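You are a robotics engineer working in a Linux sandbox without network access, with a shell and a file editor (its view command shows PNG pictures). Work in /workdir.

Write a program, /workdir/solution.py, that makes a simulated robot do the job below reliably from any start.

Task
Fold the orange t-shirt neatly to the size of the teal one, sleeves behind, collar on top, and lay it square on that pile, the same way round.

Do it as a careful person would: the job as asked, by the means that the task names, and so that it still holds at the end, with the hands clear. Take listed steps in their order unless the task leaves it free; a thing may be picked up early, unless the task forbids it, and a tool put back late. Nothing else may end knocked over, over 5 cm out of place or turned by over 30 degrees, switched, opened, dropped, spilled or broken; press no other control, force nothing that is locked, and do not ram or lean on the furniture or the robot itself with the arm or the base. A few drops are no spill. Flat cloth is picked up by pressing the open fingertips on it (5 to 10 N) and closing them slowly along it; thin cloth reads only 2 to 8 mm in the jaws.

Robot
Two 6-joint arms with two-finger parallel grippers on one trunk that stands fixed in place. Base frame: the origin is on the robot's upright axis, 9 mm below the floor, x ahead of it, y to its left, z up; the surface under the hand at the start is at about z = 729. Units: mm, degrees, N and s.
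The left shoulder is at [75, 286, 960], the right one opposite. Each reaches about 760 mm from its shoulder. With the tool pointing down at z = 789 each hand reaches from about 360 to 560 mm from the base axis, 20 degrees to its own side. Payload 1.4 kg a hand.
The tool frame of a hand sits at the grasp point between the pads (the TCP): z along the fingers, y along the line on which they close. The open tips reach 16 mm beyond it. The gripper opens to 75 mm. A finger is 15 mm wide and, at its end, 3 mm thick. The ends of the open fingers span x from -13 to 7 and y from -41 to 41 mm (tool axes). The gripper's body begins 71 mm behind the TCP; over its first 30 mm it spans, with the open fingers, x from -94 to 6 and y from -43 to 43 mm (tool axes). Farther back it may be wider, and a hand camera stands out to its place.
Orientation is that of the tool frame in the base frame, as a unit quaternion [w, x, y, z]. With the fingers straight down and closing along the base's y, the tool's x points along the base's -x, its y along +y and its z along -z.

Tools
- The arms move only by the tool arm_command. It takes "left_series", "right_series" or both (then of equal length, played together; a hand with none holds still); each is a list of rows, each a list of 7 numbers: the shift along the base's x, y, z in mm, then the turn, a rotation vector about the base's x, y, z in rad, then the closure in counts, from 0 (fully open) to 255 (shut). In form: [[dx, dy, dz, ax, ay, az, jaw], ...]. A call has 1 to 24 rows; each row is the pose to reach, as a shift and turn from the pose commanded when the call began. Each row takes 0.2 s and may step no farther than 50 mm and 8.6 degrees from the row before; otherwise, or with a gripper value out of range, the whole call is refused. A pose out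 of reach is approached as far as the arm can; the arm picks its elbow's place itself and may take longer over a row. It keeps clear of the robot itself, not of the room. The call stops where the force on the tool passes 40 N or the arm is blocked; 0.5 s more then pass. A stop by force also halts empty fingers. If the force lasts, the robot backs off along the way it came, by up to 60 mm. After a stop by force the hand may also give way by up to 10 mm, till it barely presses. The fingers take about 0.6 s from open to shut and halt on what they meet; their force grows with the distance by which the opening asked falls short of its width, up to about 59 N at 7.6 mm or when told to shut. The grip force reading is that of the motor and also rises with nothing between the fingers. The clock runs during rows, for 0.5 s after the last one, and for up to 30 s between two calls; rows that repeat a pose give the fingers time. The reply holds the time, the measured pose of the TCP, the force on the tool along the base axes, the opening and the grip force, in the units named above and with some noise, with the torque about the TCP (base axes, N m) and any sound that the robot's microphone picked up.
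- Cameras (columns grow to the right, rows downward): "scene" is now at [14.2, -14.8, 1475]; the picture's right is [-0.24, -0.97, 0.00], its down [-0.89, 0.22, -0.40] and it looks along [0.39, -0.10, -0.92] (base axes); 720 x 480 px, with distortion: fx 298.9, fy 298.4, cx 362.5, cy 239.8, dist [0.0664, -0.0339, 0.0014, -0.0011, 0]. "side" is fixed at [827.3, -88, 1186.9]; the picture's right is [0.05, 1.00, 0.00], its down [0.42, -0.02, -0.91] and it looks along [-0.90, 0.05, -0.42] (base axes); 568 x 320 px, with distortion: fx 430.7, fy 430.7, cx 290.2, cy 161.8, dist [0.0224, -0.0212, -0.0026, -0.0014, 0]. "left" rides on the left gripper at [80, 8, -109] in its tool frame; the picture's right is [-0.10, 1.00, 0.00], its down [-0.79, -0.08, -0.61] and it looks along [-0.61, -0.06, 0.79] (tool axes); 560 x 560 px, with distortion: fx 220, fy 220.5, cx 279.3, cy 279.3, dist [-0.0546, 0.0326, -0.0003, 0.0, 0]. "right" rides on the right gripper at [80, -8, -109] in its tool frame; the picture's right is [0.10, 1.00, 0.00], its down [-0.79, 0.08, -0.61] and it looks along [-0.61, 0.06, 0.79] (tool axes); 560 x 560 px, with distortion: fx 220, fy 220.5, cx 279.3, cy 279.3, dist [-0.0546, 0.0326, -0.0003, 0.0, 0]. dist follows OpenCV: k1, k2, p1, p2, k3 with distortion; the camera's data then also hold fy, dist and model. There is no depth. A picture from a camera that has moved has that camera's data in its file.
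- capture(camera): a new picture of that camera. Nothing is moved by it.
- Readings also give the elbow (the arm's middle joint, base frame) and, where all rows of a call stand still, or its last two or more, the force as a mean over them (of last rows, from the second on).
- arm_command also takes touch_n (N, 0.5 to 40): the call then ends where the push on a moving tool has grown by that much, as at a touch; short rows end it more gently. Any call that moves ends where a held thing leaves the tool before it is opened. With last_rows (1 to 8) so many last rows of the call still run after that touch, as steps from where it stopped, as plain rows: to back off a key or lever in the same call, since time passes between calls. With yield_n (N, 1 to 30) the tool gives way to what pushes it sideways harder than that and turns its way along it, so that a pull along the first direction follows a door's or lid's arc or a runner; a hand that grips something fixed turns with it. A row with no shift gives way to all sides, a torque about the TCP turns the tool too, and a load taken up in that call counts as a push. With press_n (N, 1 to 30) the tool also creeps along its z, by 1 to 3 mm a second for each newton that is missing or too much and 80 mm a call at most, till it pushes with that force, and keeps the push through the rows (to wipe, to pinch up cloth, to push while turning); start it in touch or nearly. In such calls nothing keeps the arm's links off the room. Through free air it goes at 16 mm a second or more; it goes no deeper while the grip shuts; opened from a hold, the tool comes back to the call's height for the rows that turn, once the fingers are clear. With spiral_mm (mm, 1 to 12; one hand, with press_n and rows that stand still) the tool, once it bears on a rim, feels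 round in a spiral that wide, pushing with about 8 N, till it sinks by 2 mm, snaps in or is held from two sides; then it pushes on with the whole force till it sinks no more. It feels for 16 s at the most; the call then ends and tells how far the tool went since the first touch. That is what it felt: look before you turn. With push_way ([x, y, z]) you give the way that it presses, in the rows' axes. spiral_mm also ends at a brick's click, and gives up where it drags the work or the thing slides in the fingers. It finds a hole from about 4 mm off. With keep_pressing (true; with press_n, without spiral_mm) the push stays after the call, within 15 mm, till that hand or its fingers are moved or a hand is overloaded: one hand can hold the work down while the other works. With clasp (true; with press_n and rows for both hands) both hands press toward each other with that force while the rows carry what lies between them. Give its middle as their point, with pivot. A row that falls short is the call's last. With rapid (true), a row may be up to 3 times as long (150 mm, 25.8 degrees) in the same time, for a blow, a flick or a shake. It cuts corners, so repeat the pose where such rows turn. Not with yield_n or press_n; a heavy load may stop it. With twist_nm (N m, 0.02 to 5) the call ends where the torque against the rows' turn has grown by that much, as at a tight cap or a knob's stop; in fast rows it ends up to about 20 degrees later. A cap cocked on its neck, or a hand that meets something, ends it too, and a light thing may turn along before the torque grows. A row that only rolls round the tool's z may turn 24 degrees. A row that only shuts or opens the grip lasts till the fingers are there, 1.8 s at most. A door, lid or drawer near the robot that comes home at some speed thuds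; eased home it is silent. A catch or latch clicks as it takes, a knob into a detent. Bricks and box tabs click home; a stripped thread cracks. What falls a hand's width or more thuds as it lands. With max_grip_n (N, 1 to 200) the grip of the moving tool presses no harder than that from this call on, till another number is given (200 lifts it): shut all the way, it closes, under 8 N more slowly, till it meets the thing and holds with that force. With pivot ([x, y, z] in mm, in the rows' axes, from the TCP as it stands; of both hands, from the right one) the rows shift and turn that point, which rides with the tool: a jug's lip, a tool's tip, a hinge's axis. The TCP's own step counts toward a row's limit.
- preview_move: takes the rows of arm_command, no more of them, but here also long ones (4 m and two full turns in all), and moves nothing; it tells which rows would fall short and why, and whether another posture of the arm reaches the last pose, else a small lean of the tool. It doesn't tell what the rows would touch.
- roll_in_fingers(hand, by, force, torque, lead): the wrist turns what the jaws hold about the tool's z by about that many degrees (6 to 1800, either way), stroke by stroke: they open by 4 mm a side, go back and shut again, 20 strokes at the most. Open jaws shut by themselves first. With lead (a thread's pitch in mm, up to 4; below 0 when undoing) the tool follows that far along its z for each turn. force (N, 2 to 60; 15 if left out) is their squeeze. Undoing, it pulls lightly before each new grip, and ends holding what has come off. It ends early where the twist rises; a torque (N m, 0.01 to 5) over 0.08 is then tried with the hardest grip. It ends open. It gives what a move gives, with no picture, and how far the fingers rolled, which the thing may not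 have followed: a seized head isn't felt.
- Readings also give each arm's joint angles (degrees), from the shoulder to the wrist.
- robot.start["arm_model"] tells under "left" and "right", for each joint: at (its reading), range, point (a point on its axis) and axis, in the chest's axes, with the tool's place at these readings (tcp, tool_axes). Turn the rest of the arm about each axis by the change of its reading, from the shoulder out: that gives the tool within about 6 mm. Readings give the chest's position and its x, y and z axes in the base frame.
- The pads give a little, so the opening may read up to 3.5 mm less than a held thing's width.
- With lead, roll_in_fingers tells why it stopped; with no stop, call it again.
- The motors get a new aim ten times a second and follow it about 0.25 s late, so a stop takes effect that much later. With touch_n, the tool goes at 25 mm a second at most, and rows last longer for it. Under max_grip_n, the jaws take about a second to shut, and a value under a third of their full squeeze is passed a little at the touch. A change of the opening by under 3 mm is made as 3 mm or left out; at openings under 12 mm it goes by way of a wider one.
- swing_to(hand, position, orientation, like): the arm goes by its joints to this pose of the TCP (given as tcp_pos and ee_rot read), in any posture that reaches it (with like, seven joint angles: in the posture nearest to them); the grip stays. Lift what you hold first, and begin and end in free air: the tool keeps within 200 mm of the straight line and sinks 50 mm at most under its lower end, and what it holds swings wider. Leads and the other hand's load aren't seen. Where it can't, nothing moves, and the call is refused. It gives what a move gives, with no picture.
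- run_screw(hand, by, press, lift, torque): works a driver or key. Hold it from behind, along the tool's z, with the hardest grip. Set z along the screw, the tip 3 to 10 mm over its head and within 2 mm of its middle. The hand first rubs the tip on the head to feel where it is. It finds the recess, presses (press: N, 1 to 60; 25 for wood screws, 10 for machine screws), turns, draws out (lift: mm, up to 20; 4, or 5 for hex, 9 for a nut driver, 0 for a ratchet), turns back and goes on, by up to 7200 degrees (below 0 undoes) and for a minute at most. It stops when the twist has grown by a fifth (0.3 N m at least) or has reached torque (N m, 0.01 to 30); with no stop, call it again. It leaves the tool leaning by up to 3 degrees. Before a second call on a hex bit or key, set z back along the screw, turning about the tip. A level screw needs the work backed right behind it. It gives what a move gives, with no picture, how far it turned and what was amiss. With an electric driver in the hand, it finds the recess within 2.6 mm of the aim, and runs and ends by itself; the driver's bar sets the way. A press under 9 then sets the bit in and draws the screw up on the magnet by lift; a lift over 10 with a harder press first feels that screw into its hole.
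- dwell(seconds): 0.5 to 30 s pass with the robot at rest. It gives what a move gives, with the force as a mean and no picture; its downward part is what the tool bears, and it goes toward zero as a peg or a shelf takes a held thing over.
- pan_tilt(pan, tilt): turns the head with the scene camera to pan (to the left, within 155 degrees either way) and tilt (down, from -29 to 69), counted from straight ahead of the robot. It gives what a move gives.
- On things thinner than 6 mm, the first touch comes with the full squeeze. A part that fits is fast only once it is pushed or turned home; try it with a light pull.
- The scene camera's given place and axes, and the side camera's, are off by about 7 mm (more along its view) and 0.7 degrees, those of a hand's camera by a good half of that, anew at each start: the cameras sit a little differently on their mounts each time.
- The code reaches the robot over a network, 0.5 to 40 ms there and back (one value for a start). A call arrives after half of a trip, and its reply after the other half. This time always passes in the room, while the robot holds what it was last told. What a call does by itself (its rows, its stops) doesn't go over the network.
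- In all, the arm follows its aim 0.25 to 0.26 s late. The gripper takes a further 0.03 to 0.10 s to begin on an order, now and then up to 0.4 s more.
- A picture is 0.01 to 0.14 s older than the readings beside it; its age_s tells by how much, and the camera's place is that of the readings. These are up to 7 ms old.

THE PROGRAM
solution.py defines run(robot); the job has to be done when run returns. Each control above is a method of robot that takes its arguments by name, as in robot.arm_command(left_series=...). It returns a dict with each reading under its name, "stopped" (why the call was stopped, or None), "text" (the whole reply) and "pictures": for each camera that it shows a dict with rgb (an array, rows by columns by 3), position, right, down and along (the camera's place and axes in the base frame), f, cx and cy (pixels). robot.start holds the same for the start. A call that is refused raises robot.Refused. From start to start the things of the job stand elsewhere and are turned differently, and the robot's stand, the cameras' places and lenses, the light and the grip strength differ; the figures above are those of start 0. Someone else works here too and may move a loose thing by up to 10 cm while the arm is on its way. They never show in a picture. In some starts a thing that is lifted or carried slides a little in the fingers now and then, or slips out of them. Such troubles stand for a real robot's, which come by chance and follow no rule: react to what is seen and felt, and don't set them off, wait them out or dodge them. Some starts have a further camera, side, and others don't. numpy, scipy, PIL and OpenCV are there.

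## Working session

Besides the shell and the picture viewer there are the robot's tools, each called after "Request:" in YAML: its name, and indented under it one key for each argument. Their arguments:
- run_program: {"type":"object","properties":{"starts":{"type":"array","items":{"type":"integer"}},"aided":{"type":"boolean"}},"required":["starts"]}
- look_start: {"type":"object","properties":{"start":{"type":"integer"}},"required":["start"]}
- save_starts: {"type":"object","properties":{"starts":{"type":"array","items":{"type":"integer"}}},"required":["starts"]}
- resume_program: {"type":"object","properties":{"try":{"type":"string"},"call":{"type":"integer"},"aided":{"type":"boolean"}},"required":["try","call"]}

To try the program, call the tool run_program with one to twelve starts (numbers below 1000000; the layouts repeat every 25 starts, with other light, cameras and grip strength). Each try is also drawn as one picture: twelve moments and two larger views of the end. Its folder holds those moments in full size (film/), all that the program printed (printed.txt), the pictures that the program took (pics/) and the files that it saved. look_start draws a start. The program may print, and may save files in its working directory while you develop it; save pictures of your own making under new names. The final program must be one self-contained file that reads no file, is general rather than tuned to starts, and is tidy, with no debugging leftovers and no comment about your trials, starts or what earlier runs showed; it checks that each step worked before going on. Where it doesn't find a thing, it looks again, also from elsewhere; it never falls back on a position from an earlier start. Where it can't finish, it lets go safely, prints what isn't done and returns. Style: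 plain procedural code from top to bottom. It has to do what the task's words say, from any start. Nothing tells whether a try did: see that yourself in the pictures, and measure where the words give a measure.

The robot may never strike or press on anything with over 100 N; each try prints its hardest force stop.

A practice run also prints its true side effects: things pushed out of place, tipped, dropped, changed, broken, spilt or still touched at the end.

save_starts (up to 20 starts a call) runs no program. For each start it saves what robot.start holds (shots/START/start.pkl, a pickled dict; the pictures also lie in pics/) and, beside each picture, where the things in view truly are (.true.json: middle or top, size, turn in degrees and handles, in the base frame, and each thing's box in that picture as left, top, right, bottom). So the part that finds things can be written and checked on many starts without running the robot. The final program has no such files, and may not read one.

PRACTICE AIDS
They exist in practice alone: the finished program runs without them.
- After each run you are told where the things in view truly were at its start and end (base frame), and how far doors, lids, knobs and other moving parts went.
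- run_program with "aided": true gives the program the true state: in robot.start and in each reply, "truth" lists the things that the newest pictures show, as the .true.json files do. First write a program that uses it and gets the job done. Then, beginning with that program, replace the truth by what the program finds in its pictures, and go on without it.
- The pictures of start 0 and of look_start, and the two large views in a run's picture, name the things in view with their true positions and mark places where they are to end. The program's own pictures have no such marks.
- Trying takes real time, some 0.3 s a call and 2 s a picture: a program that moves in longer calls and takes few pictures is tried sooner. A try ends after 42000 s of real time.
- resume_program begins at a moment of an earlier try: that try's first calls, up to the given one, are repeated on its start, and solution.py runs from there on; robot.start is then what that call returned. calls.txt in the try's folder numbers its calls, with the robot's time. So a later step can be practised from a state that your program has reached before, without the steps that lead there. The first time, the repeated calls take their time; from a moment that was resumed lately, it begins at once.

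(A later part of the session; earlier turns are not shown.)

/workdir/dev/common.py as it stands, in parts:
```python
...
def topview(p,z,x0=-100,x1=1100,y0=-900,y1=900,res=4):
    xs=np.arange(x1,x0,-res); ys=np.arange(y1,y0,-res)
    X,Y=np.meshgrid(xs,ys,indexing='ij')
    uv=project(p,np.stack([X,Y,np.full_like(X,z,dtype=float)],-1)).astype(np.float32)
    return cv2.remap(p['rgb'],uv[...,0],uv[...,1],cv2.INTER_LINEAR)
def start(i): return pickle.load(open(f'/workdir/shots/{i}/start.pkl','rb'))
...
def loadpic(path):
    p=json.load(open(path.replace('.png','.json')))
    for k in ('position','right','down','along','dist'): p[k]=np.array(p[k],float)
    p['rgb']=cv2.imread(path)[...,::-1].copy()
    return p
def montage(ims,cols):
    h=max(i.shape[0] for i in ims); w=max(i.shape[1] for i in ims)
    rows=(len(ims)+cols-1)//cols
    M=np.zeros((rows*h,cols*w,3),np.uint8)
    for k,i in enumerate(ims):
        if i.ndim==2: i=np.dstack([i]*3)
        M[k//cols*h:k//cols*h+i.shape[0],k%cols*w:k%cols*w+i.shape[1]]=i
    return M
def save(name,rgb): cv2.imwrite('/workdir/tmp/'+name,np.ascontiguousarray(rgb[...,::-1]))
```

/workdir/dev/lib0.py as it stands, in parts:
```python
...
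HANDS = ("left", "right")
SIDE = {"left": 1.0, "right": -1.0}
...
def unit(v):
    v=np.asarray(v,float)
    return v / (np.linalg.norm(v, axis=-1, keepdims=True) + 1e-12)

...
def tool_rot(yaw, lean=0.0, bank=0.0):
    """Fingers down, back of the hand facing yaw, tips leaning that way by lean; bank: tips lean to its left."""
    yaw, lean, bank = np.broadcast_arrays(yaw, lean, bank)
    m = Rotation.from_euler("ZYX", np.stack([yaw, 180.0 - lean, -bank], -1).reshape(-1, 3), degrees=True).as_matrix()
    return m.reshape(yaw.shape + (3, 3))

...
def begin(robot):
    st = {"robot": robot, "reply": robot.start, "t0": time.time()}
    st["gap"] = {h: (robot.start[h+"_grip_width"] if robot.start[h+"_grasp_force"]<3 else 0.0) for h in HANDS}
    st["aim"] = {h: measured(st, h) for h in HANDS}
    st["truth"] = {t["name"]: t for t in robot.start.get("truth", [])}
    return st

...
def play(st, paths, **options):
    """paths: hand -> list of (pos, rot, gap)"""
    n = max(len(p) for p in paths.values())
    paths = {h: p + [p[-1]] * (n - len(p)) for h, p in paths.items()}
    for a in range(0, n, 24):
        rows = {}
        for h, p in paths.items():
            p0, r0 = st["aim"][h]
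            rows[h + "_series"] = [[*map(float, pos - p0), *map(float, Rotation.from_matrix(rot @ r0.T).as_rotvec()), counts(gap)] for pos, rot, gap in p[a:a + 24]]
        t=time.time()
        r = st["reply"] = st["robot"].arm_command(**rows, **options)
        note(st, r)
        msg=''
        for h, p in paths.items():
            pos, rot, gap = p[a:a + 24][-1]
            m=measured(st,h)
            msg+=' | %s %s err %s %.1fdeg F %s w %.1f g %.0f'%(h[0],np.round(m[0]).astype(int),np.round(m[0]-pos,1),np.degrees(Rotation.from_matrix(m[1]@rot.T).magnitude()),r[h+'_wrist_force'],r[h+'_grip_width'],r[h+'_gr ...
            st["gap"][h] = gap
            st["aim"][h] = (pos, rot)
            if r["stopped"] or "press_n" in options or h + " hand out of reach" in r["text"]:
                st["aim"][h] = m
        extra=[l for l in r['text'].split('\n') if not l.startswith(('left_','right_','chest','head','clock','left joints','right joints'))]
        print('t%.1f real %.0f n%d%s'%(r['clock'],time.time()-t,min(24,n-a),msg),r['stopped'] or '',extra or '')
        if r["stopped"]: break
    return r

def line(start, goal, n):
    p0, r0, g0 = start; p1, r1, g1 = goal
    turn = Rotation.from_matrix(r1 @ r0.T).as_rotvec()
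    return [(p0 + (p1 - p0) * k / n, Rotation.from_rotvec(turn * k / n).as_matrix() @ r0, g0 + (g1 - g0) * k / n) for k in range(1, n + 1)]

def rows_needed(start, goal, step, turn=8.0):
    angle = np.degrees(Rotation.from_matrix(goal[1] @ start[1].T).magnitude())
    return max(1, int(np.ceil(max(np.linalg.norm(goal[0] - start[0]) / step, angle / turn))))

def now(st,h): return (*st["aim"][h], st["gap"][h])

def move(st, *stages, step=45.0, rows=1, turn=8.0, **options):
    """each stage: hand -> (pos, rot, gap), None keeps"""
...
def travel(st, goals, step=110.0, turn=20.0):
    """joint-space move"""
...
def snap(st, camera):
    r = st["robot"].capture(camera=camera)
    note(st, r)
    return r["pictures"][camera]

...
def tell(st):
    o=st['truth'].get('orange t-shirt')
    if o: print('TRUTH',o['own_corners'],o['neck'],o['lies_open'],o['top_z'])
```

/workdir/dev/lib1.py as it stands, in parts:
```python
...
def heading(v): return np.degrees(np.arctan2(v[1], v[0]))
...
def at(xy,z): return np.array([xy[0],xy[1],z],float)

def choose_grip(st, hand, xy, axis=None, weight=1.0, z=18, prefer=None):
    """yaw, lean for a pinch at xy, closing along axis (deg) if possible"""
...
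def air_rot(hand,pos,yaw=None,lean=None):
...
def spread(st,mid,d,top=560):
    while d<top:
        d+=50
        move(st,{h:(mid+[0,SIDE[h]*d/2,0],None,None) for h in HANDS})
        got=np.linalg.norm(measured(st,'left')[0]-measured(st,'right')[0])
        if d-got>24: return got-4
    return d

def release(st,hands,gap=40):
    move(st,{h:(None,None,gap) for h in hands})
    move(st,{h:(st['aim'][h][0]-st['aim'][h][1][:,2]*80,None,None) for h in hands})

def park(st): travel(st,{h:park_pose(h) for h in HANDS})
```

View /workdir/tmp/m.png

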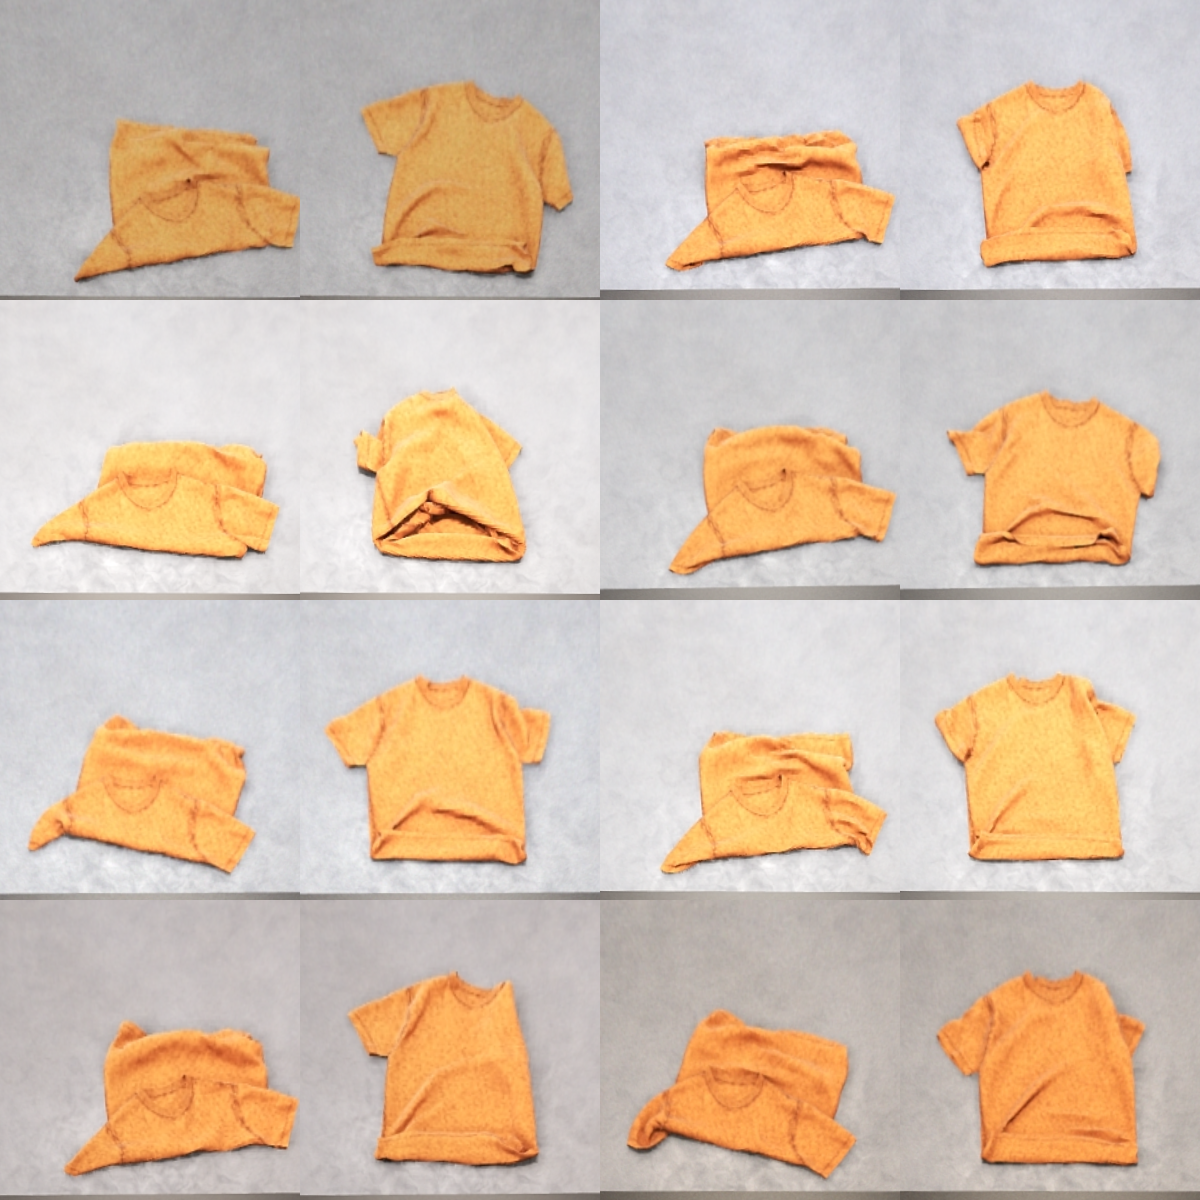

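```bash
cd /workdir/dev; sed -e "s/\['stops so far[^]]*\]//" ../runs/007_start14/printed.txt | cut -c1-260 | sed -n 3,30p
```

```text
t5.0 real 1 n7 | l [272  -3 845] err [-3.7 -1.6  4.2] 1.1deg F [-0.3, 0.3, 0.0] w 30.1 g 0 | r [ 365 -178  848] err [ 4.8 -0.7  7. ] 0.8deg F [1.9, -0.7, 1.5] w 29.7 g 0  
t6.5 real 11 n4 | r [ 367 -174  735] err [ 6.5  3.7 21.8] 1.1deg F [1.4, -0.2, 2.2] w 29.7 g 0 | l [274  -2 732] err [-1.6 -0.5 19.4] 0.6deg F [-0.4, 0.7, -0.5] w 30.1 g 0 stopped in row 4 (left hand): the force on the tool passed its limit at 52 N (the readin
t12.1 real 62 n1 | r [ 367 -174  735] err [ 0.  -0.4 -0.1] 0.2deg F [0.1, 0.4, 1.2] w 2.0 g 53 | l [274  -2 732] err [-0.3 -0.3 -0.1] 0.2deg F [-0.2, 0.7, 0.3] w 3.3 g 16  
t14.0 real 16 n7 | r [ 474  -93 1243] err [-5.5 -4.9 -7.2] 1.7deg F [-3.0, -1.6, -2.7] w 2.0 g 53 | l [ 479   94 1246] err [-1.4  6.  -4.1] 0.9deg F [-4.0, 0.8, -5.4] w 3.1 g 15  
t14.8 real 5 n1 | r [ 479 -115 1243] err [-0.9 -2.  -7. ] 1.5deg F [3.2, 1.9, 2.5] w 2.0 g 52 | l [ 482  114 1247] err [ 1.7  1.1 -2.9] 0.6deg F [3.3, -1.1, 3.9] w 3.1 g 15  
t15.5 real 5 n1 | r [ 478 -139 1245] err [-2.4 -0.9 -4.6] 1.3deg F [3.0, 2.0, 2.1] w 2.0 g 53 | l [ 481  138 1247] err [ 1.3  0.7 -2.9] 0.6deg F [2.2, -2.0, 1.8] w 3.1 g 15  
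t16.6 real 7 n1 | r [ 478 -164 1244] err [-2.3 -0.9 -6.1] 1.5deg F [0.6, 0.8, 0.8] w 2.0 g 53 | l [ 481  162 1246] err [ 1.1 -0.4 -4.2] 0.8deg F [5.2, -2.0, 4.3] w 3.1 g 15  
t17.3 real 5 n1 | r [ 479 -189 1244] err [-1.1 -0.9 -5.7] 1.4deg F [3.8, 0.8, 1.7] w 2.0 g 53 | l [ 484  187 1245] err [ 3.6 -0.5 -4.9] 0.6deg F [1.8, -1.8, 0.2] w 3.1 g 15  
t18.0 real 4 n1 | r [ 478 -212 1243] err [-1.8  0.9 -6.7] 1.6deg F [0.7, 1.1, -0.4] w 2.0 g 53 | l [ 483  211 1244] err [ 2.9 -1.8 -5.8] 0.9deg F [1.9, -1.0, -0.1] w 3.3 g 15  
t18.9 real 5 n1 | r [ 473 -229 1242] err [-7.2  8.9 -7.5] 3.4deg F [0.2, 4.1, -1.8] w 2.0 g 53 | l [ 476  227 1245] err [ -3.9 -11.   -5.2] 3.3deg F [0.7, -3.6, 0.2] w 3.3 g 16  
t19.6 real 5 n1 | r [ 465 -240 1247] err [-15.3  23.   -3. ] 6.3deg F [-2.7, 8.4, -4.4] w 2.0 g 53 | l [ 469  239 1250] err [-11.  -23.7  -0.4] 6.2deg F [-3.2, -6.6, -4.3] w 3.3 g 17  
span 474.9263617718281
TRUTH [[470.0, 89.0, 982.0], [462.0, -176.0, 1000.0], [487.0, -238.0, 1169.0], [472.0, 218.0, 1249.0]] [492.0, -2.0, 1159.0] 0.14 1274.0
t23.2 real 23 n15 | r [ 293 -226  733] err [ 2.9 12.  -2.1] 4.4deg F [0.1, 1.7, 2.2] w 2.0 g 53 | l [296 222 736] err [  6.5 -15.4   1.1] 4.5deg F [-1.9, -1.1, 2.1] w 3.3 g 16  
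t24.2 real 6 n1 | r [ 288 -236  733] err [-1.5  1.  -2.2] 0.7deg F [-1.2, 0.6, 1.6] w 39.8 g 0 | l [292 234 736] err [ 2.4 -3.7  0.8] 0.8deg F [-1.2, 0.4, 1.1] w 40.3 g 0  
t25.1 real 3 n2 | r [ 282 -239  809] err [-8.  -1.7 -5.7] 1.5deg F [0.2, 0.2, -1.5] w 39.8 g 0 | l [286 238 810] err [-4.3  0.4 -5.3] 1.2deg F [-0.7, -0.2, -2.2] w 40.3 g 0  
t26.6 real 1 n5 | l [214 518 988] err [-0.6 -3.8 -8. ] 0.7deg F [-0.9, -3.6, -3.9] w 40.3 g 0 | r [ 210 -525  990] err [-5.2 -3.9 -6.7] 1.4deg F [-0.7, 1.9, -2.7] w 39.8 g 0  
TRUTH [[491.0, 98.0, 713.0], [498.0, -183.0, 713.0], [382.0, -275.0, 722.0], [254.0, 172.0, 712.0]] [409.0, -23.0, 717.0] 0.56 753.0
t28.6 real 1 n7 | l [476  86 841] err [-6.7 -0.7  0. ] 0.5deg F [-8.2, 2.9, -0.6] w 35.2 g 0 | r [ 481 -174  839] err [-7.1 -1.  -2.4] 1.0deg F [-9.0, -1.5, 0.1] w 35.0 g 0  
t30.0 real 5 n4 | r [ 485 -177  729] err [-2.6 -3.4 16. ] 0.3deg F [-6.4, -2.3, 7.2] w 35.0 g 0 | l [484  88 731] err [ 2.   0.9 18.2] 0.9deg F [-7.2, 4.0, 6.3] w 35.2 g 0  
t31.6 real 15 n1 | r [ 485 -176  729] err [-2.7 -2.5 15.6] 0.5deg F [-4.5, -1.9, 6.5] w 4.0 g 53 | l [483  85 731] err [ 1.  -2.  18.2] 0.9deg F [-5.0, 1.8, 6.5] w 2.9 g 53  
t33.6 real 18 n7 | r [ 477 -123 1238] err [ -2.6  -2.2 -11.5] 1.7deg F [3.6, -0.7, 2.5] w 4.0 g 53 | l [ 479  120 1243] err [-1.   0.1 -6.6] 0.9deg F [-3.9, -0.6, -4.0] w 2.9 g 53  
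t34.3 real 5 n1 | r [ 478 -142 1242] err [-1.8  3.3 -8.4] 1.3deg F [1.2, 1.5, 0.6] w 4.0 g 53 | l [ 482  141 1244] err [ 1.8 -4.  -5.8] 0.9deg F [0.7, -1.9, -1.7] w 2.9 g 53  
t35.0 real 7 n1 | r [ 474 -157 1244] err [-6.  13.8 -5.9] 3.3deg F [2.9, 4.7, 1.9] w 4.0 g 53 | l [ 477  155 1248] err [ -3.  -15.1  -2.5] 3.2deg F [1.5, -4.0, 0.8] w 2.9 g 52  
span 307.9329575405587
TRUTH [[478.0, 140.0, 1258.0], [485.0, -142.0, 1259.0], [419.0, -147.0, 942.0], [499.0, 133.0, 943.0]] [457.0, -18.0, 885.0] 0.12 1291.0
t38.6 real 30 n15 | r [ 273 -149  734] err [ 3.1  5.4 -0.8] 2.2deg F [-0.6, -0.2, 3.3] w 3.7 g 52 | l [274 144 737] err [  3.6 -10.1   2.4] 3.1deg F [-2.5, 0.6, 2.6] w 2.6 g 53  
t39.6 real 6 n1 | r [ 271 -153  734] err [ 1.   0.6 -1.5] 1.1deg F [-1.1, -0.2, 1.3] w 39.8 g 0 | l [270 150 738] err [ 0.1 -4.2  3. ] 1.5deg F [-1.1, 0.2, 1.8] w 39.6 g 0  
```

```bash
cd /workdir/dev; cat > quiet.py <<'E'

_run=run
def run(robot):
    import sys, traceback
    out=sys.stdout; sys.stdout=open('log.txt','w',buffering=1)
    try: _run(robot)
    except Exception:
        traceback.print_exc(file=sys.stdout); print(traceback.format_exc()[-400:],file=out)
    finally: sys.stdout.close(); sys.stdout=out
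E
sed -i "s/'left joints','right joints'))/'left joints','right joints','stops so far'))/" lib0.py
cat > e4.py <<'E'
def run(robot):
    st=begin(robot)
    park(st)
    st['reply']=robot.pan_tilt(pan=0,tilt=58); snap(st,'scene')
    st['reply']=robot.pan_tilt(pan=-25,tilt=58); snap(st,'scene')
    import json; json.dump(st['truth'],open('truth.json','w'))
E
cat lib0.py lib1.py e4.py quiet.py > ../solution.py
```

```text
(no output)
```

Request:
run_program:
  starts: [6,8,10,11,12,16,17,19,20,23]
  aided: true

```text
start 6: the program ran to its end; ended at 4 s after 5 calls; force stops 0; side effects: none; picture: runs/008_start6/film.png
truly, at the start (base frame, mm): orange t-shirt middle [559.0, 140.0, 751.0], its own corners (two of the hem, then the upper outer ends) [[527.0, 158.0, 723.0], [551.0, 117.0, 723.0], [547.0, 49.0, 722.0], [606.0, 223.0, 722.0]], the middle of its top edge [621.0, 119.0, 723.0], 21% lying open; folded teal t-shirt middle [365.0, -252.0, 752.0], turned -120.0 degrees; folded blue t-shirt middle [371.0, -245.0, 731.0], turned -123.0 degrees
truly, at the end (base frame, mm): orange t-shirt middle [559.0, 140.0, 751.0], its own corners (two of the hem, then the upper outer ends) [[527.0, 158.0, 723.0], [551.0, 117.0, 723.0], [547.0, 49.0, 722.0], [606.0, 223.0, 722.0]], the middle of its top edge [621.0, 119.0, 723.0], 21% lying open; folded teal t-shirt middle [365.0, -252.0, 752.0], turned -120.0 degrees; folded blue t-shirt middle [371.0, -245.0, 731.0], turned -123.0 degrees

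start 8: the program ran to its end; ended at 4 s after 5 calls; force stops 0; side effects: none; picture: runs/008_start8/film.png
truly, at the start (base frame, mm): orange t-shirt middle [364.0, -25.0, 748.0], its own corners (two of the hem, then the upper outer ends) [[332.0, -7.0, 720.0], [356.0, -48.0, 720.0], [352.0, -115.0, 719.0], [413.0, 57.0, 719.0]], the middle of its top edge [426.0, -46.0, 720.0], 20% lying open; folded teal t-shirt middle [150.0, -403.0, 749.0], turned -121.0 degrees; folded blue t-shirt middle [155.0, -396.0, 728.0], turned -123.0 degrees
truly, at the end (base frame, mm): orange t-shirt middle [364.0, -25.0, 748.0], its own corners (two of the hem, then the upper outer ends) [[332.0, -7.0, 720.0], [356.0, -48.0, 720.0], [352.0, -115.0, 719.0], [413.0, 57.0, 719.0]], the middle of its top edge [426.0, -46.0, 720.0], 20% lying open; folded teal t-shirt middle [150.0, -403.0, 749.0], turned -121.0 degrees; folded blue t-shirt middle [155.0, -396.0, 728.0], turned -123.0 degrees

start 10: the program ran to its end; ended at 5 s after 5 calls; force stops 0; side effects: none; picture: runs/008_start10/film.png
truly, at the start (base frame, mm): orange t-shirt middle [382.0, -192.0, 755.0], its own corners (two of the hem, then the upper outer ends) [[352.0, -170.0, 727.0], [371.0, -214.0, 727.0], [360.0, -281.0, 726.0], [439.0, -115.0, 726.0]], the middle of its top edge [441.0, -220.0, 727.0], 21% lying open; folded teal t-shirt middle [335.0, -465.0, 756.0], turned -145.0 degrees; folded blue t-shirt middle [335.0, -462.0, 735.0], turned -148.0 degrees
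truly, at the end (base frame, mm): orange t-shirt middle [382.0, -192.0, 755.0], its own corners (two of the hem, then the upper outer ends) [[352.0, -170.0, 727.0], [371.0, -214.0, 727.0], [360.0, -281.0, 726.0], [439.0, -115.0, 726.0]], the middle of its top edge [441.0, -220.0, 727.0], 21% lying open; folded teal t-shirt middle [335.0, -465.0, 756.0], turned -145.0 degrees; folded blue t-shirt middle [335.0, -462.0, 735.0], turned -148.0 degrees

start 11: the program ran to its end; ended at 4 s after 5 calls; force stops 0; side effects: none; picture: runs/008_start11/film.png
truly, at the start (base frame, mm): orange t-shirt middle [538.0, -15.0, 748.0], its own corners (two of the hem, then the upper outer ends) [[517.0, 14.0, 720.0], [521.0, -33.0, 720.0], [489.0, -93.0, 719.0], [617.0, 39.0, 719.0]], the middle of its top edge [585.0, -61.0, 720.0], 21% lying open; folded teal t-shirt middle [304.0, -325.0, 749.0], turned -107.0 degrees; folded blue t-shirt middle [303.0, -322.0, 728.0], turned -109.0 degrees
truly, at the end (base frame, mm): orange t-shirt middle [538.0, -15.0, 748.0], its own corners (two of the hem, then the upper outer ends) [[517.0, 14.0, 720.0], [521.0, -33.0, 720.0], [489.0, -93.0, 719.0], [617.0, 39.0, 719.0]], the middle of its top edge [585.0, -61.0, 720.0], 21% lying open; folded teal t-shirt middle [304.0, -325.0, 749.0], turned -107.0 degrees; folded blue t-shirt middle [303.0, -322.0, 728.0], turned -109.0 degrees

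start 12: the program ran to its end; ended at 4 s after 5 calls; force stops 0; side effects: none; picture: runs/008_start12/film.png
truly, at the start (base frame, mm): orange t-shirt middle [381.0, 243.0, 750.0], its own corners (two of the hem, then the upper outer ends) [[348.0, 226.0, 722.0], [395.0, 223.0, 722.0], [450.0, 182.0, 721.0], [339.0, 329.0, 721.0]], the middle of its top edge [433.0, 282.0, 722.0], 20% lying open; folded teal t-shirt middle [473.0, -75.0, 751.0], turned -112.0 degrees; folded blue t-shirt middle [472.0, -69.0, 730.0], turned -115.0 degrees
truly, at the end (base frame, mm): orange t-shirt middle [381.0, 243.0, 750.0], its own corners (two of the hem, then the upper outer ends) [[348.0, 226.0, 722.0], [395.0, 223.0, 722.0], [450.0, 182.0, 721.0], [339.0, 329.0, 721.0]], the middle of its top edge [433.0, 282.0, 722.0], 20% lying open

start 16: the program ran to its end; ended at 5 s after 5 calls; force stops 0; side effects: none; picture: runs/008_start16/film.png
truly, at the start (base frame, mm): orange t-shirt middle [381.0, 139.0, 742.0], its own corners (two of the hem, then the upper outer ends) [[349.0, 122.0, 713.0], [396.0, 119.0, 713.0], [451.0, 79.0, 713.0], [338.0, 224.0, 713.0]], the middle of its top edge [433.0, 179.0, 713.0], 21% lying open
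truly, at the end (base frame, mm): orange t-shirt middle [381.0, 139.0, 742.0], its own corners (two of the hem, then the upper outer ends) [[349.0, 122.0, 713.0], [396.0, 119.0, 713.0], [451.0, 79.0, 713.0], [338.0, 224.0, 713.0]], the middle of its top edge [433.0, 179.0, 713.0], 21% lying open

start 17: the program ran to its end; ended at 4 s after 5 calls; force stops 0; side effects: none; picture: runs/008_start17/film.png
truly, at the start (base frame, mm): orange t-shirt middle [589.0, 38.0, 744.0], its own corners (two of the hem, then the upper outer ends) [[559.0, 58.0, 716.0], [580.0, 16.0, 716.0], [571.0, -51.0, 715.0], [643.0, 117.0, 715.0]], the middle of its top edge [649.0, 13.0, 716.0], 21% lying open; folded teal t-shirt middle [313.0, -201.0, 745.0], turned -160.0 degrees; folded blue t-shirt middle [318.0, -193.0, 724.0], turned -163.0 degrees
truly, at the end (base frame, mm): orange t-shirt middle [589.0, 38.0, 744.0], its own corners (two of the hem, then the upper outer ends) [[559.0, 58.0, 716.0], [580.0, 16.0, 716.0], [571.0, -51.0, 715.0], [643.0, 117.0, 715.0]], the middle of its top edge [649.0, 13.0, 716.0], 21% lying open; folded teal t-shirt middle [313.0, -201.0, 745.0], turned -160.0 degrees; folded blue t-shirt middle [318.0, -193.0, 724.0], turned -163.0 degrees

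start 19: the program ran to its end; ended at 5 s after 5 calls; force stops 0; side effects: none; picture: runs/008_start19/film.png
truly, at the start (base frame, mm): orange t-shirt middle [437.0, 367.0, 751.0], its own corners (two of the hem, then the upper outer ends) [[419.0, 335.0, 722.0], [460.0, 359.0, 722.0], [527.0, 356.0, 722.0], [354.0, 415.0, 722.0]], the middle of its top edge [458.0, 429.0, 722.0], 21% lying open
truly, at the end (base frame, mm): orange t-shirt middle [437.0, 367.0, 751.0], its own corners (two of the hem, then the upper outer ends) [[419.0, 335.0, 722.0], [460.0, 359.0, 722.0], [527.0, 356.0, 722.0], [354.0, 415.0, 722.0]], the middle of its top edge [458.0, 429.0, 722.0], 21% lying open

start 20: the program ran to its end; ended at 4 s after 5 calls; force stops 0; side effects: none; picture: runs/008_start20/film.png
truly, at the start (base frame, mm): orange t-shirt middle [311.0, 167.0, 743.0], its own corners (two of the hem, then the upper outer ends) [[299.0, 132.0, 714.0], [335.0, 162.0, 714.0], [403.0, 169.0, 714.0], [222.0, 201.0, 714.0]], the middle of its top edge [322.0, 231.0, 714.0], 21% lying open
truly, at the end (base frame, mm): orange t-shirt middle [311.0, 167.0, 743.0], its own corners (two of the hem, then the upper outer ends) [[299.0, 132.0, 714.0], [335.0, 162.0, 714.0], [403.0, 169.0, 714.0], [222.0, 201.0, 714.0]], the middle of its top edge [322.0, 231.0, 714.0], 21% lying open

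start 23: the program ran to its end; ended at 4 s after 5 calls; force stops 0; side effects: none; picture: runs/008_start23/film.png
truly, at the start (base frame, mm): orange t-shirt middle [519.0, -94.0, 760.0], its own corners (two of the hem, then the upper outer ends) [[483.0, -98.0, 731.0], [526.0, -118.0, 731.0], [562.0, -175.0, 731.0], [511.0, 1.0, 731.0]], the middle of its top edge [582.0, -76.0, 731.0], 21% lying open; folded teal t-shirt middle [464.0, -458.0, 761.0], turned -110.0 degrees; folded blue t-shirt middle [462.0, -451.0, 740.0], turned -113.0 degrees
truly, at the end (base frame, mm): orange t-shirt middle [519.0, -94.0, 760.0], its own corners (two of the hem, then the upper outer ends) [[483.0, -98.0, 731.0], [526.0, -118.0, 731.0], [562.0, -175.0, 731.0], [511.0, 1.0, 731.0]], the middle of its top edge [582.0, -76.0, 731.0], 21% lying open; folded teal t-shirt middle [464.0, -458.0, 761.0], turned -110.0 degrees; folded blue t-shirt middle [462.0, -451.0, 740.0], turned -113.0 degrees
```

```bash
cd /workdir/dev; ls ../runs/008_start6; python3 - <<'E'
from common import *
import glob
ims=[]
for d in sorted(glob.glob('../runs/008_*')):
    f=sorted(glob.glob(d+'/pics/*scene.png'))[1]
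    im=topview(loadpic(f),720,res=4)
    for y in (300,-300):
        for r in (490,650): cv2.circle(im,(int((900-y)/4),int((1100-60)/4)),r//4,(255,0,0),1)
    cv2.putText(im,d.split('start')[1],(5,20),0,0.7,(255,255,0),2)
    ims.append(im)
ims.append(cv2.resize(loadpic(f)['rgb'],(450,300)))
save('m.png',montage(ims,4))
E
```

```text
calls.txt
film
film.png
log.txt
pics
printed.txt
solution.py
truth.json
```

View /workdir/tmp/m.png

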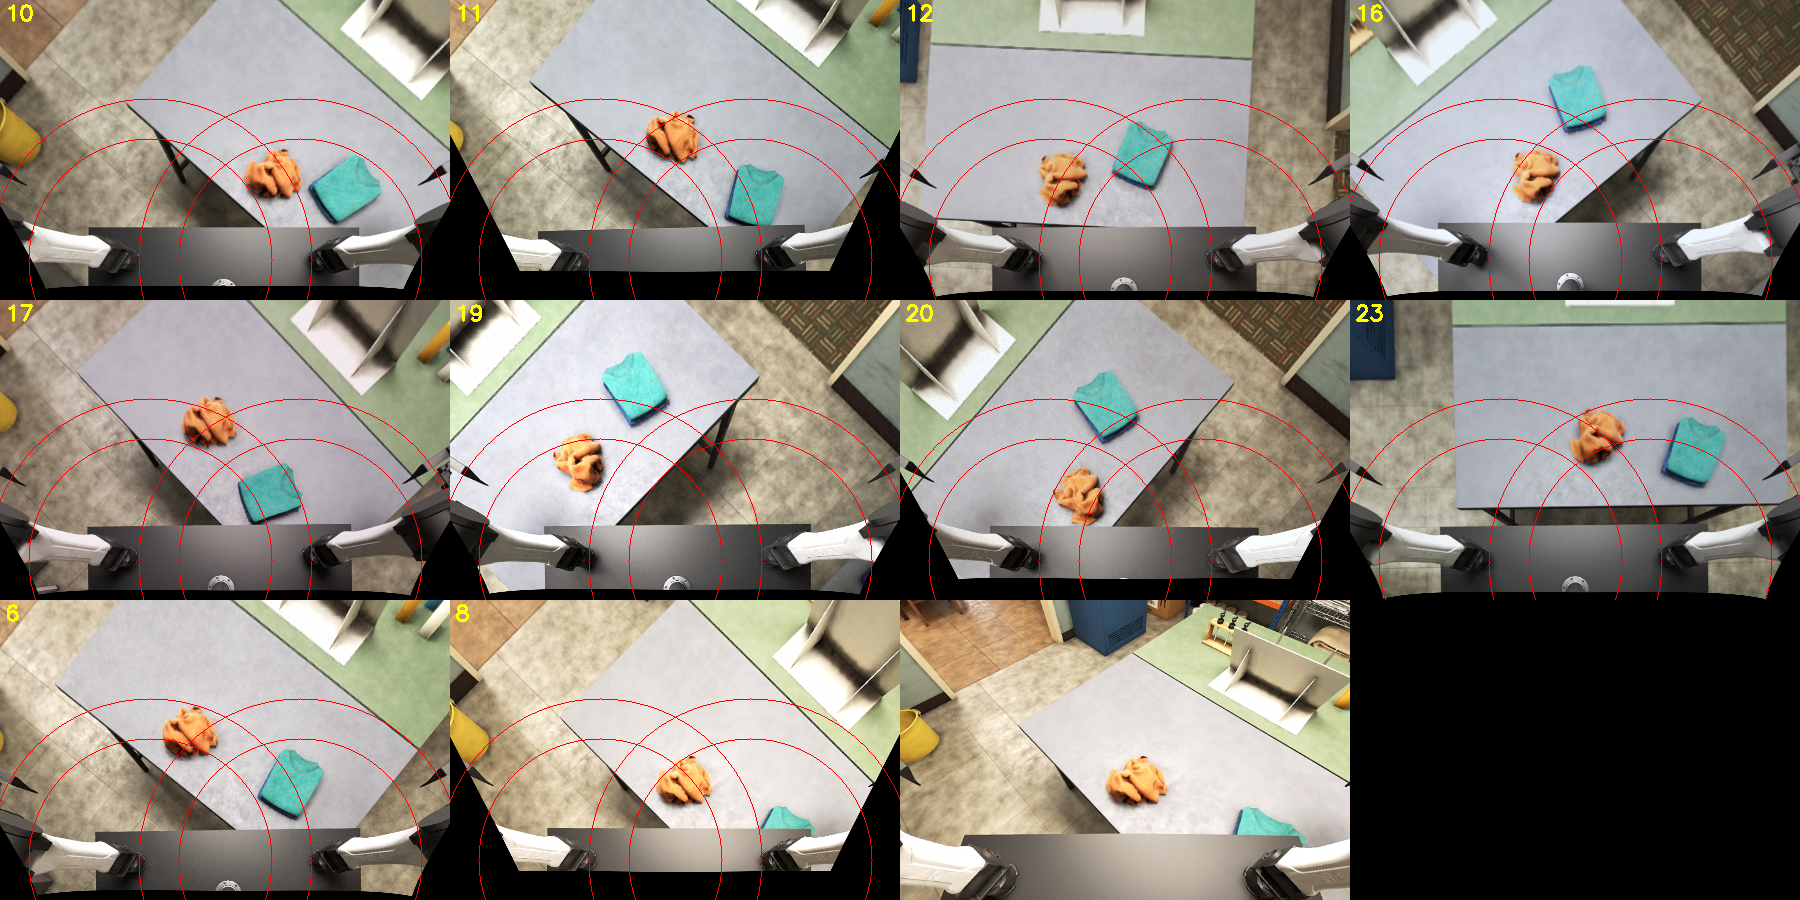

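```bash
cd /workdir/dev
cat > lib2.py <<'E'

X0,Y0,CELL,NX,NY=-100.0,-900.0,2.0,600,900
def project(p, P):
    d=np.asarray(P,float)-p['position']
    z=np.maximum(d@p['along'],1e-3); x=d@p['right']/z; y=d@p['down']/z
    k1,k2,p1,p2,k3=p['dist']
    r2=x*x+y*y; s=1+k1*r2+k2*r2*r2+k3*r2**3
    u=x*s+2*p1*x*y+p2*(r2+2*x*x); v=y*s+p1*(r2+2*y*y)+2*p2*x*y
    uv=np.stack([p['f']*u+p['cx'],p['fy']*v+p['cy']],-1)
    uv[r2>2.6]=-1000
    return uv
def plan_view(p,z):
    X,Y=np.meshgrid(X0+CELL*np.arange(NX),Y0+CELL*np.arange(NY))
    uv=project(p,np.stack([X,Y,np.full_like(X,z)],-1)).astype(np.float32)
    return cv2.remap(p['rgb'],uv[...,0],uv[...,1],cv2.INTER_LINEAR)
def orange(rgb):
    f=rgb.astype(np.float32); r,g,b=f[...,0],f[...,1],f[...,2]
    return ((r-b)/(r+b+20)>0.2)&(r>g*1.08)
def outline(st,p=None):
    p=p or snap(st,'scene')
    m=orange(plan_view(p,st['table']+6)).astype(np.uint8)
    m[:,500:]=0; m[:,:130]=0; m[:150]=0; m[-150:]=0
    c=max(cv2.findContours(m,cv2.RETR_EXTERNAL,cv2.CHAIN_APPROX_NONE)[0],key=cv2.contourArea)[:,0]
    return c*CELL+[X0,Y0]
def pinch(st, spots, gap=40, look=False, depth=2):
    T=st['table']
    R={h:tool_rot(*s[1:]) for h,s in spots.items()}
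    travel(st,{h:(at(s[0],T+110),air_rot(h,at(s[0],T+110),s[1],s[2]),gap) for h,s in spots.items()})
    paths={}
    for h,s in spots.items():
        a=(at(s[0],T+36),R[h],gap); b=(at(s[0],T+depth),R[h],gap)
        paths[h]=line(now(st,h),a,max(3,rows_needed(now(st,h),a,45)))+line(a,b,4)
    play(st,paths)
    if look:
        for h in spots: snap(st,h)
    move(st,{h:(None,None,0) for h in spots})
    if look:
        for h in spots: snap(st,h)
def lift_lay(st,y0,xend,d0=None,away=False,slack=0):
    T=st['table']
    P={h:st['aim'][h][0] for h in HANDS}; d=d0 or np.linalg.norm(P['left']-P['right'])-20
    mid=np.array([480,y0,1220.])
    def stage(x,z,lean=None): return {h:((p:=np.array([x,y0+SIDE[h]*d/2,z])),air_rot(h,p,-SIDE[h]*25,lean),None) for h in HANDS}
    move(st,{h:(P[h]+[0,0,150],air_rot(h,P[h]+[0,0,150]),None) for h in HANDS},stage(480,1220),step=100,turn=16,rapid=True)
    d=spread(st,mid,d)-slack; print('span',d)
    snap(st,'side'); tell(st)
    if away: move(st,stage(300,1150),stage(300,1080),stage(400,930),stage(xend-60,T+70,35),stage(xend,T+24,35),step=65,turn=16,rapid=True)
    else: move(st,stage(760,1150,90),stage(740,1070),stage(600,930),stage(xend+60,T+70,10),stage(xend,T+24,10),step=65,turn=16,rapid=True)
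    release(st,HANDS); park(st); C=outline(st); tell(st)
    return C
def tr(st):
    o=st['truth']['orange t-shirt']
    return np.array(o['own_corners'])[:,:2],np.array(o['centre'])[:2],np.array(o['neck'])[:2]
def to_hem_flat(robot):
    st=begin(robot); park(st)
    st['reply']=robot.pan_tilt(pan=0,tilt=60); snap(st,'scene')
    st['table']=st['truth']['orange t-shirt']['own_corners'][2][2]-1
    oc,c,nk=tr(st)
    P={'left':oc[3],'right':oc[2]+12*unit(oc[2]-c)}
    pinch(st,{h:(P[h],-SIDE[h]*50,20) for h in HANDS},30)
    lift_lay(st,0,310,420)
    oc,c,nk=tr(st)
    a,b=sorted(oc[:2],key=lambda p:-p[1]); P={'left':a+10*unit(c-a),'right':b+10*unit(c-b)}
    pinch(st,{h:(P[h],*choose_grip(st,h,P[h],heading(P[h]-c))) for h in HANDS},35)
    return st,lift_lay(st,0,290)
E
python3 -c "
from common import *
import glob
print({d.split('start')[1]:loadpic(d+'/pics/000_scene.png')['f'] for d in glob.glob('../runs/007_*')})"
cat > e5.py <<'E'
def run(robot):
    k=int(round(robot.start['pictures']['scene']['f']*10)+round(robot.start['pictures']['scene']['cx']*10))%3
    st,C=to_hem_flat(robot)
    oc,c,nk=tr(st); up=unit(nk-oc[:2].mean(0)); lat=np.array([-up[1],up[0]])
    D=[115,145,175][k]; print('variant',D)
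    P={}
    for h in HANDS:
        q=C[(np.abs(np.linalg.norm(C-nk,axis=1)-D)<3)&((C-nk)@lat*SIDE[h]>0)]; q=q[np.argmax(q@up)]
        P[h]=q+10*unit(c-q)
    pinch(st,{h:(P[h],*choose_grip(st,h,P[h],heading(P[h]-c))) for h in HANDS},35,True)
    lift_lay(st,0,300)
E
cat lib0.py lib1.py lib2.py e5.py quiet.py > ../solution.py
```

```text
{'50': 300.2, '25': 339.6, '89': 336.9, '14': 334.6, '0': 298.9, '39': 348.2, '75': 291.3, '64': 302.9}
```

Request:
run_program:
  starts: [0,25,50,75,14,39]
  aided: true

```text
start 0: the program ran to its end; ended at 57 s after 45 calls; force stops 0; side effects: none; picture: runs/009_start0/film.png
truly, at the start (base frame, mm): orange t-shirt middle [343.0, -12.0, 759.0], its own corners (two of the hem, then the upper outer ends) [[311.0, -31.0, 731.0], [359.0, -30.0, 731.0], [416.0, -67.0, 730.0], [294.0, 70.0, 730.0]], the middle of its top edge [391.0, 31.0, 730.0], 20% lying open; folded teal t-shirt middle [385.0, -482.0, 760.0], turned -90.0 degrees; folded blue t-shirt middle [383.0, -479.0, 739.0], turned -93.0 degrees
truly, at the end (base frame, mm): orange t-shirt middle [409.0, 13.0, 735.0], its own corners (two of the hem, then the upper outer ends) [[590.0, 145.0, 731.0], [610.0, -143.0, 731.0], [304.0, -207.0, 737.0], [317.0, 254.0, 738.0]], the middle of its top edge [358.0, 34.0, 735.0], 77% lying open; folded teal t-shirt middle [385.0, -482.0, 760.0], turned -90.0 degrees; folded blue t-shirt middle [383.0, -479.0, 739.0], turned -93.0 degrees

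start 25: the program ran to its end; ended at 57 s after 43 calls; force stops 0; side effects: none; picture: runs/009_start25/film.png
truly, at the start (base frame, mm): orange t-shirt middle [343.0, -12.0, 756.0], its own corners (two of the hem, then the upper outer ends) [[311.0, -31.0, 728.0], [359.0, -30.0, 728.0], [416.0, -67.0, 727.0], [294.0, 70.0, 727.0]], the middle of its top edge [391.0, 31.0, 728.0], 20% lying open; folded teal t-shirt middle [385.0, -482.0, 758.0], turned -90.0 degrees; folded blue t-shirt middle [383.0, -479.0, 736.0], turned -93.0 degrees
truly, at the end (base frame, mm): orange t-shirt middle [443.0, 11.0, 733.0], its own corners (two of the hem, then the upper outer ends) [[595.0, 154.0, 728.0], [643.0, -127.0, 735.0], [385.0, -186.0, 727.0], [348.0, 145.0, 727.0]], the middle of its top edge [262.0, 3.0, 728.0], 84% lying open; folded teal t-shirt middle [385.0, -482.0, 758.0], turned -90.0 degrees; folded blue t-shirt middle [383.0, -479.0, 736.0], turned -93.0 degrees

start 50: the program ran to its end; ended at 57 s after 43 calls; force stops 0; side effects: none; picture: runs/009_start50/film.png
truly, at the start (base frame, mm): orange t-shirt middle [343.0, -12.0, 756.0], its own corners (two of the hem, then the upper outer ends) [[311.0, -31.0, 727.0], [359.0, -30.0, 727.0], [416.0, -67.0, 727.0], [294.0, 70.0, 727.0]], the middle of its top edge [391.0, 31.0, 727.0], 20% lying open; folded teal t-shirt middle [385.0, -482.0, 757.0], turned -90.0 degrees; folded blue t-shirt middle [383.0, -479.0, 736.0], turned -93.0 degrees
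truly, at the end (base frame, mm): orange t-shirt middle [424.0, -3.0, 734.0], its own corners (two of the hem, then the upper outer ends) [[639.0, 133.0, 728.0], [585.0, -40.0, 728.0], [380.0, -86.0, 749.0], [383.0, 180.0, 727.0]], the middle of its top edge [335.0, 7.0, 734.0], 66% lying open; folded teal t-shirt middle [385.0, -482.0, 757.0], turned -90.0 degrees; folded blue t-shirt middle [383.0, -479.0, 736.0], turned -93.0 degrees

start 75: the program ran to its end; ended at 57 s after 43 calls; force stops 0; side effects: none; picture: runs/009_start75/film.png
truly, at the start (base frame, mm): orange t-shirt middle [343.0, -12.0, 748.0], its own corners (two of the hem, then the upper outer ends) [[311.0, -31.0, 719.0], [359.0, -30.0, 719.0], [416.0, -67.0, 719.0], [294.0, 70.0, 719.0]], the middle of its top edge [391.0, 31.0, 719.0], 20% lying open; folded teal t-shirt middle [385.0, -482.0, 749.0], turned -90.0 degrees; folded blue t-shirt middle [383.0, -479.0, 728.0], turned -93.0 degrees
truly, at the end (base frame, mm): orange t-shirt middle [416.0, -10.0, 729.0], its own corners (two of the hem, then the upper outer ends) [[564.0, -3.0, 721.0], [522.0, -122.0, 719.0], [405.0, -126.0, 754.0], [405.0, 182.0, 732.0]], the middle of its top edge [368.0, 51.0, 738.0], 57% lying open; folded teal t-shirt middle [385.0, -482.0, 749.0], turned -90.0 degrees; folded blue t-shirt middle [383.0, -479.0, 728.0], turned -93.0 degrees

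start 14: the program ran to its end; ended at 57 s after 43 calls; force stops 0; side effects: none; picture: runs/009_start14/film.png
truly, at the start (base frame, mm): orange t-shirt middle [299.0, -94.0, 741.0], its own corners (two of the hem, then the upper outer ends) [[263.0, -103.0, 713.0], [309.0, -116.0, 713.0], [353.0, -168.0, 712.0], [276.0, -1.0, 712.0]], the middle of its top edge [358.0, -67.0, 713.0], 21% lying open; folded teal t-shirt middle [442.0, -596.0, 743.0], turned -65.0 degrees; folded blue t-shirt middle [439.0, -596.0, 721.0], turned -68.0 degrees
truly, at the end (base frame, mm): orange t-shirt middle [398.0, -49.0, 719.0], its own corners (two of the hem, then the upper outer ends) [[608.0, 26.0, 715.0], [536.0, -228.0, 713.0], [396.0, -127.0, 731.0], [347.0, 202.0, 719.0]], the middle of its top edge [382.0, 2.0, 717.0], 66% lying open; folded teal t-shirt middle [442.0, -596.0, 743.0], turned -65.0 degrees; folded blue t-shirt middle [439.0, -596.0, 721.0], turned -68.0 degrees

start 39: the program ran to its end; ended at 57 s after 42 calls; force stops 0; side effects: none; picture: runs/009_start39/film.png
truly, at the start (base frame, mm): orange t-shirt middle [299.0, -94.0, 749.0], its own corners (two of the hem, then the upper outer ends) [[263.0, -103.0, 721.0], [309.0, -116.0, 721.0], [353.0, -168.0, 720.0], [276.0, -1.0, 720.0]], the middle of its top edge [358.0, -67.0, 720.0], 21% lying open; folded teal t-shirt middle [442.0, -596.0, 750.0], turned -65.0 degrees; folded blue t-shirt middle [439.0, -596.0, 729.0], turned -68.0 degrees
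truly, at the end (base frame, mm): orange t-shirt middle [451.0, 6.0, 727.0], its own corners (two of the hem, then the upper outer ends) [[632.0, 154.0, 721.0], [619.0, -75.0, 720.0], [408.0, -93.0, 720.0], [384.0, 108.0, 720.0]], the middle of its top edge [269.0, -13.0, 722.0], 76% lying open; folded teal t-shirt middle [442.0, -596.0, 750.0], turned -65.0 degrees; folded blue t-shirt middle [439.0, -596.0, 729.0], turned -68.0 degrees
```

```bash
cd /workdir/dev; for d in ../runs/009_*; do grep -h "span\|variant" $d/log.txt | cut -c1-11| tr '\n' ' '; echo; done; python3 - <<'E'
from common import *
import glob
ims=[]
for d in sorted(glob.glob('../runs/009_*')):
    fs=sorted(glob.glob(d+'/pics/*scene.png'))[3:]
    ims+=[topview(loadpic(f),725,200,780,-290,290,2) for f in fs]
save('m.png',montage(ims,4))
E
```

```text
span 467.31 span 310.31 variant 175 span 434.60 
span 465.60 span 320.60 variant 175 span 325.82 
span 471.14 span 313.67 variant 145 span 298.50 
span 441.51 span 333.50 variant 115 span 255.81 
span 468.21 span 317.52 variant 115 span 234.09 
span 468.32 span 317.41 variant 145 span 280.23 
```

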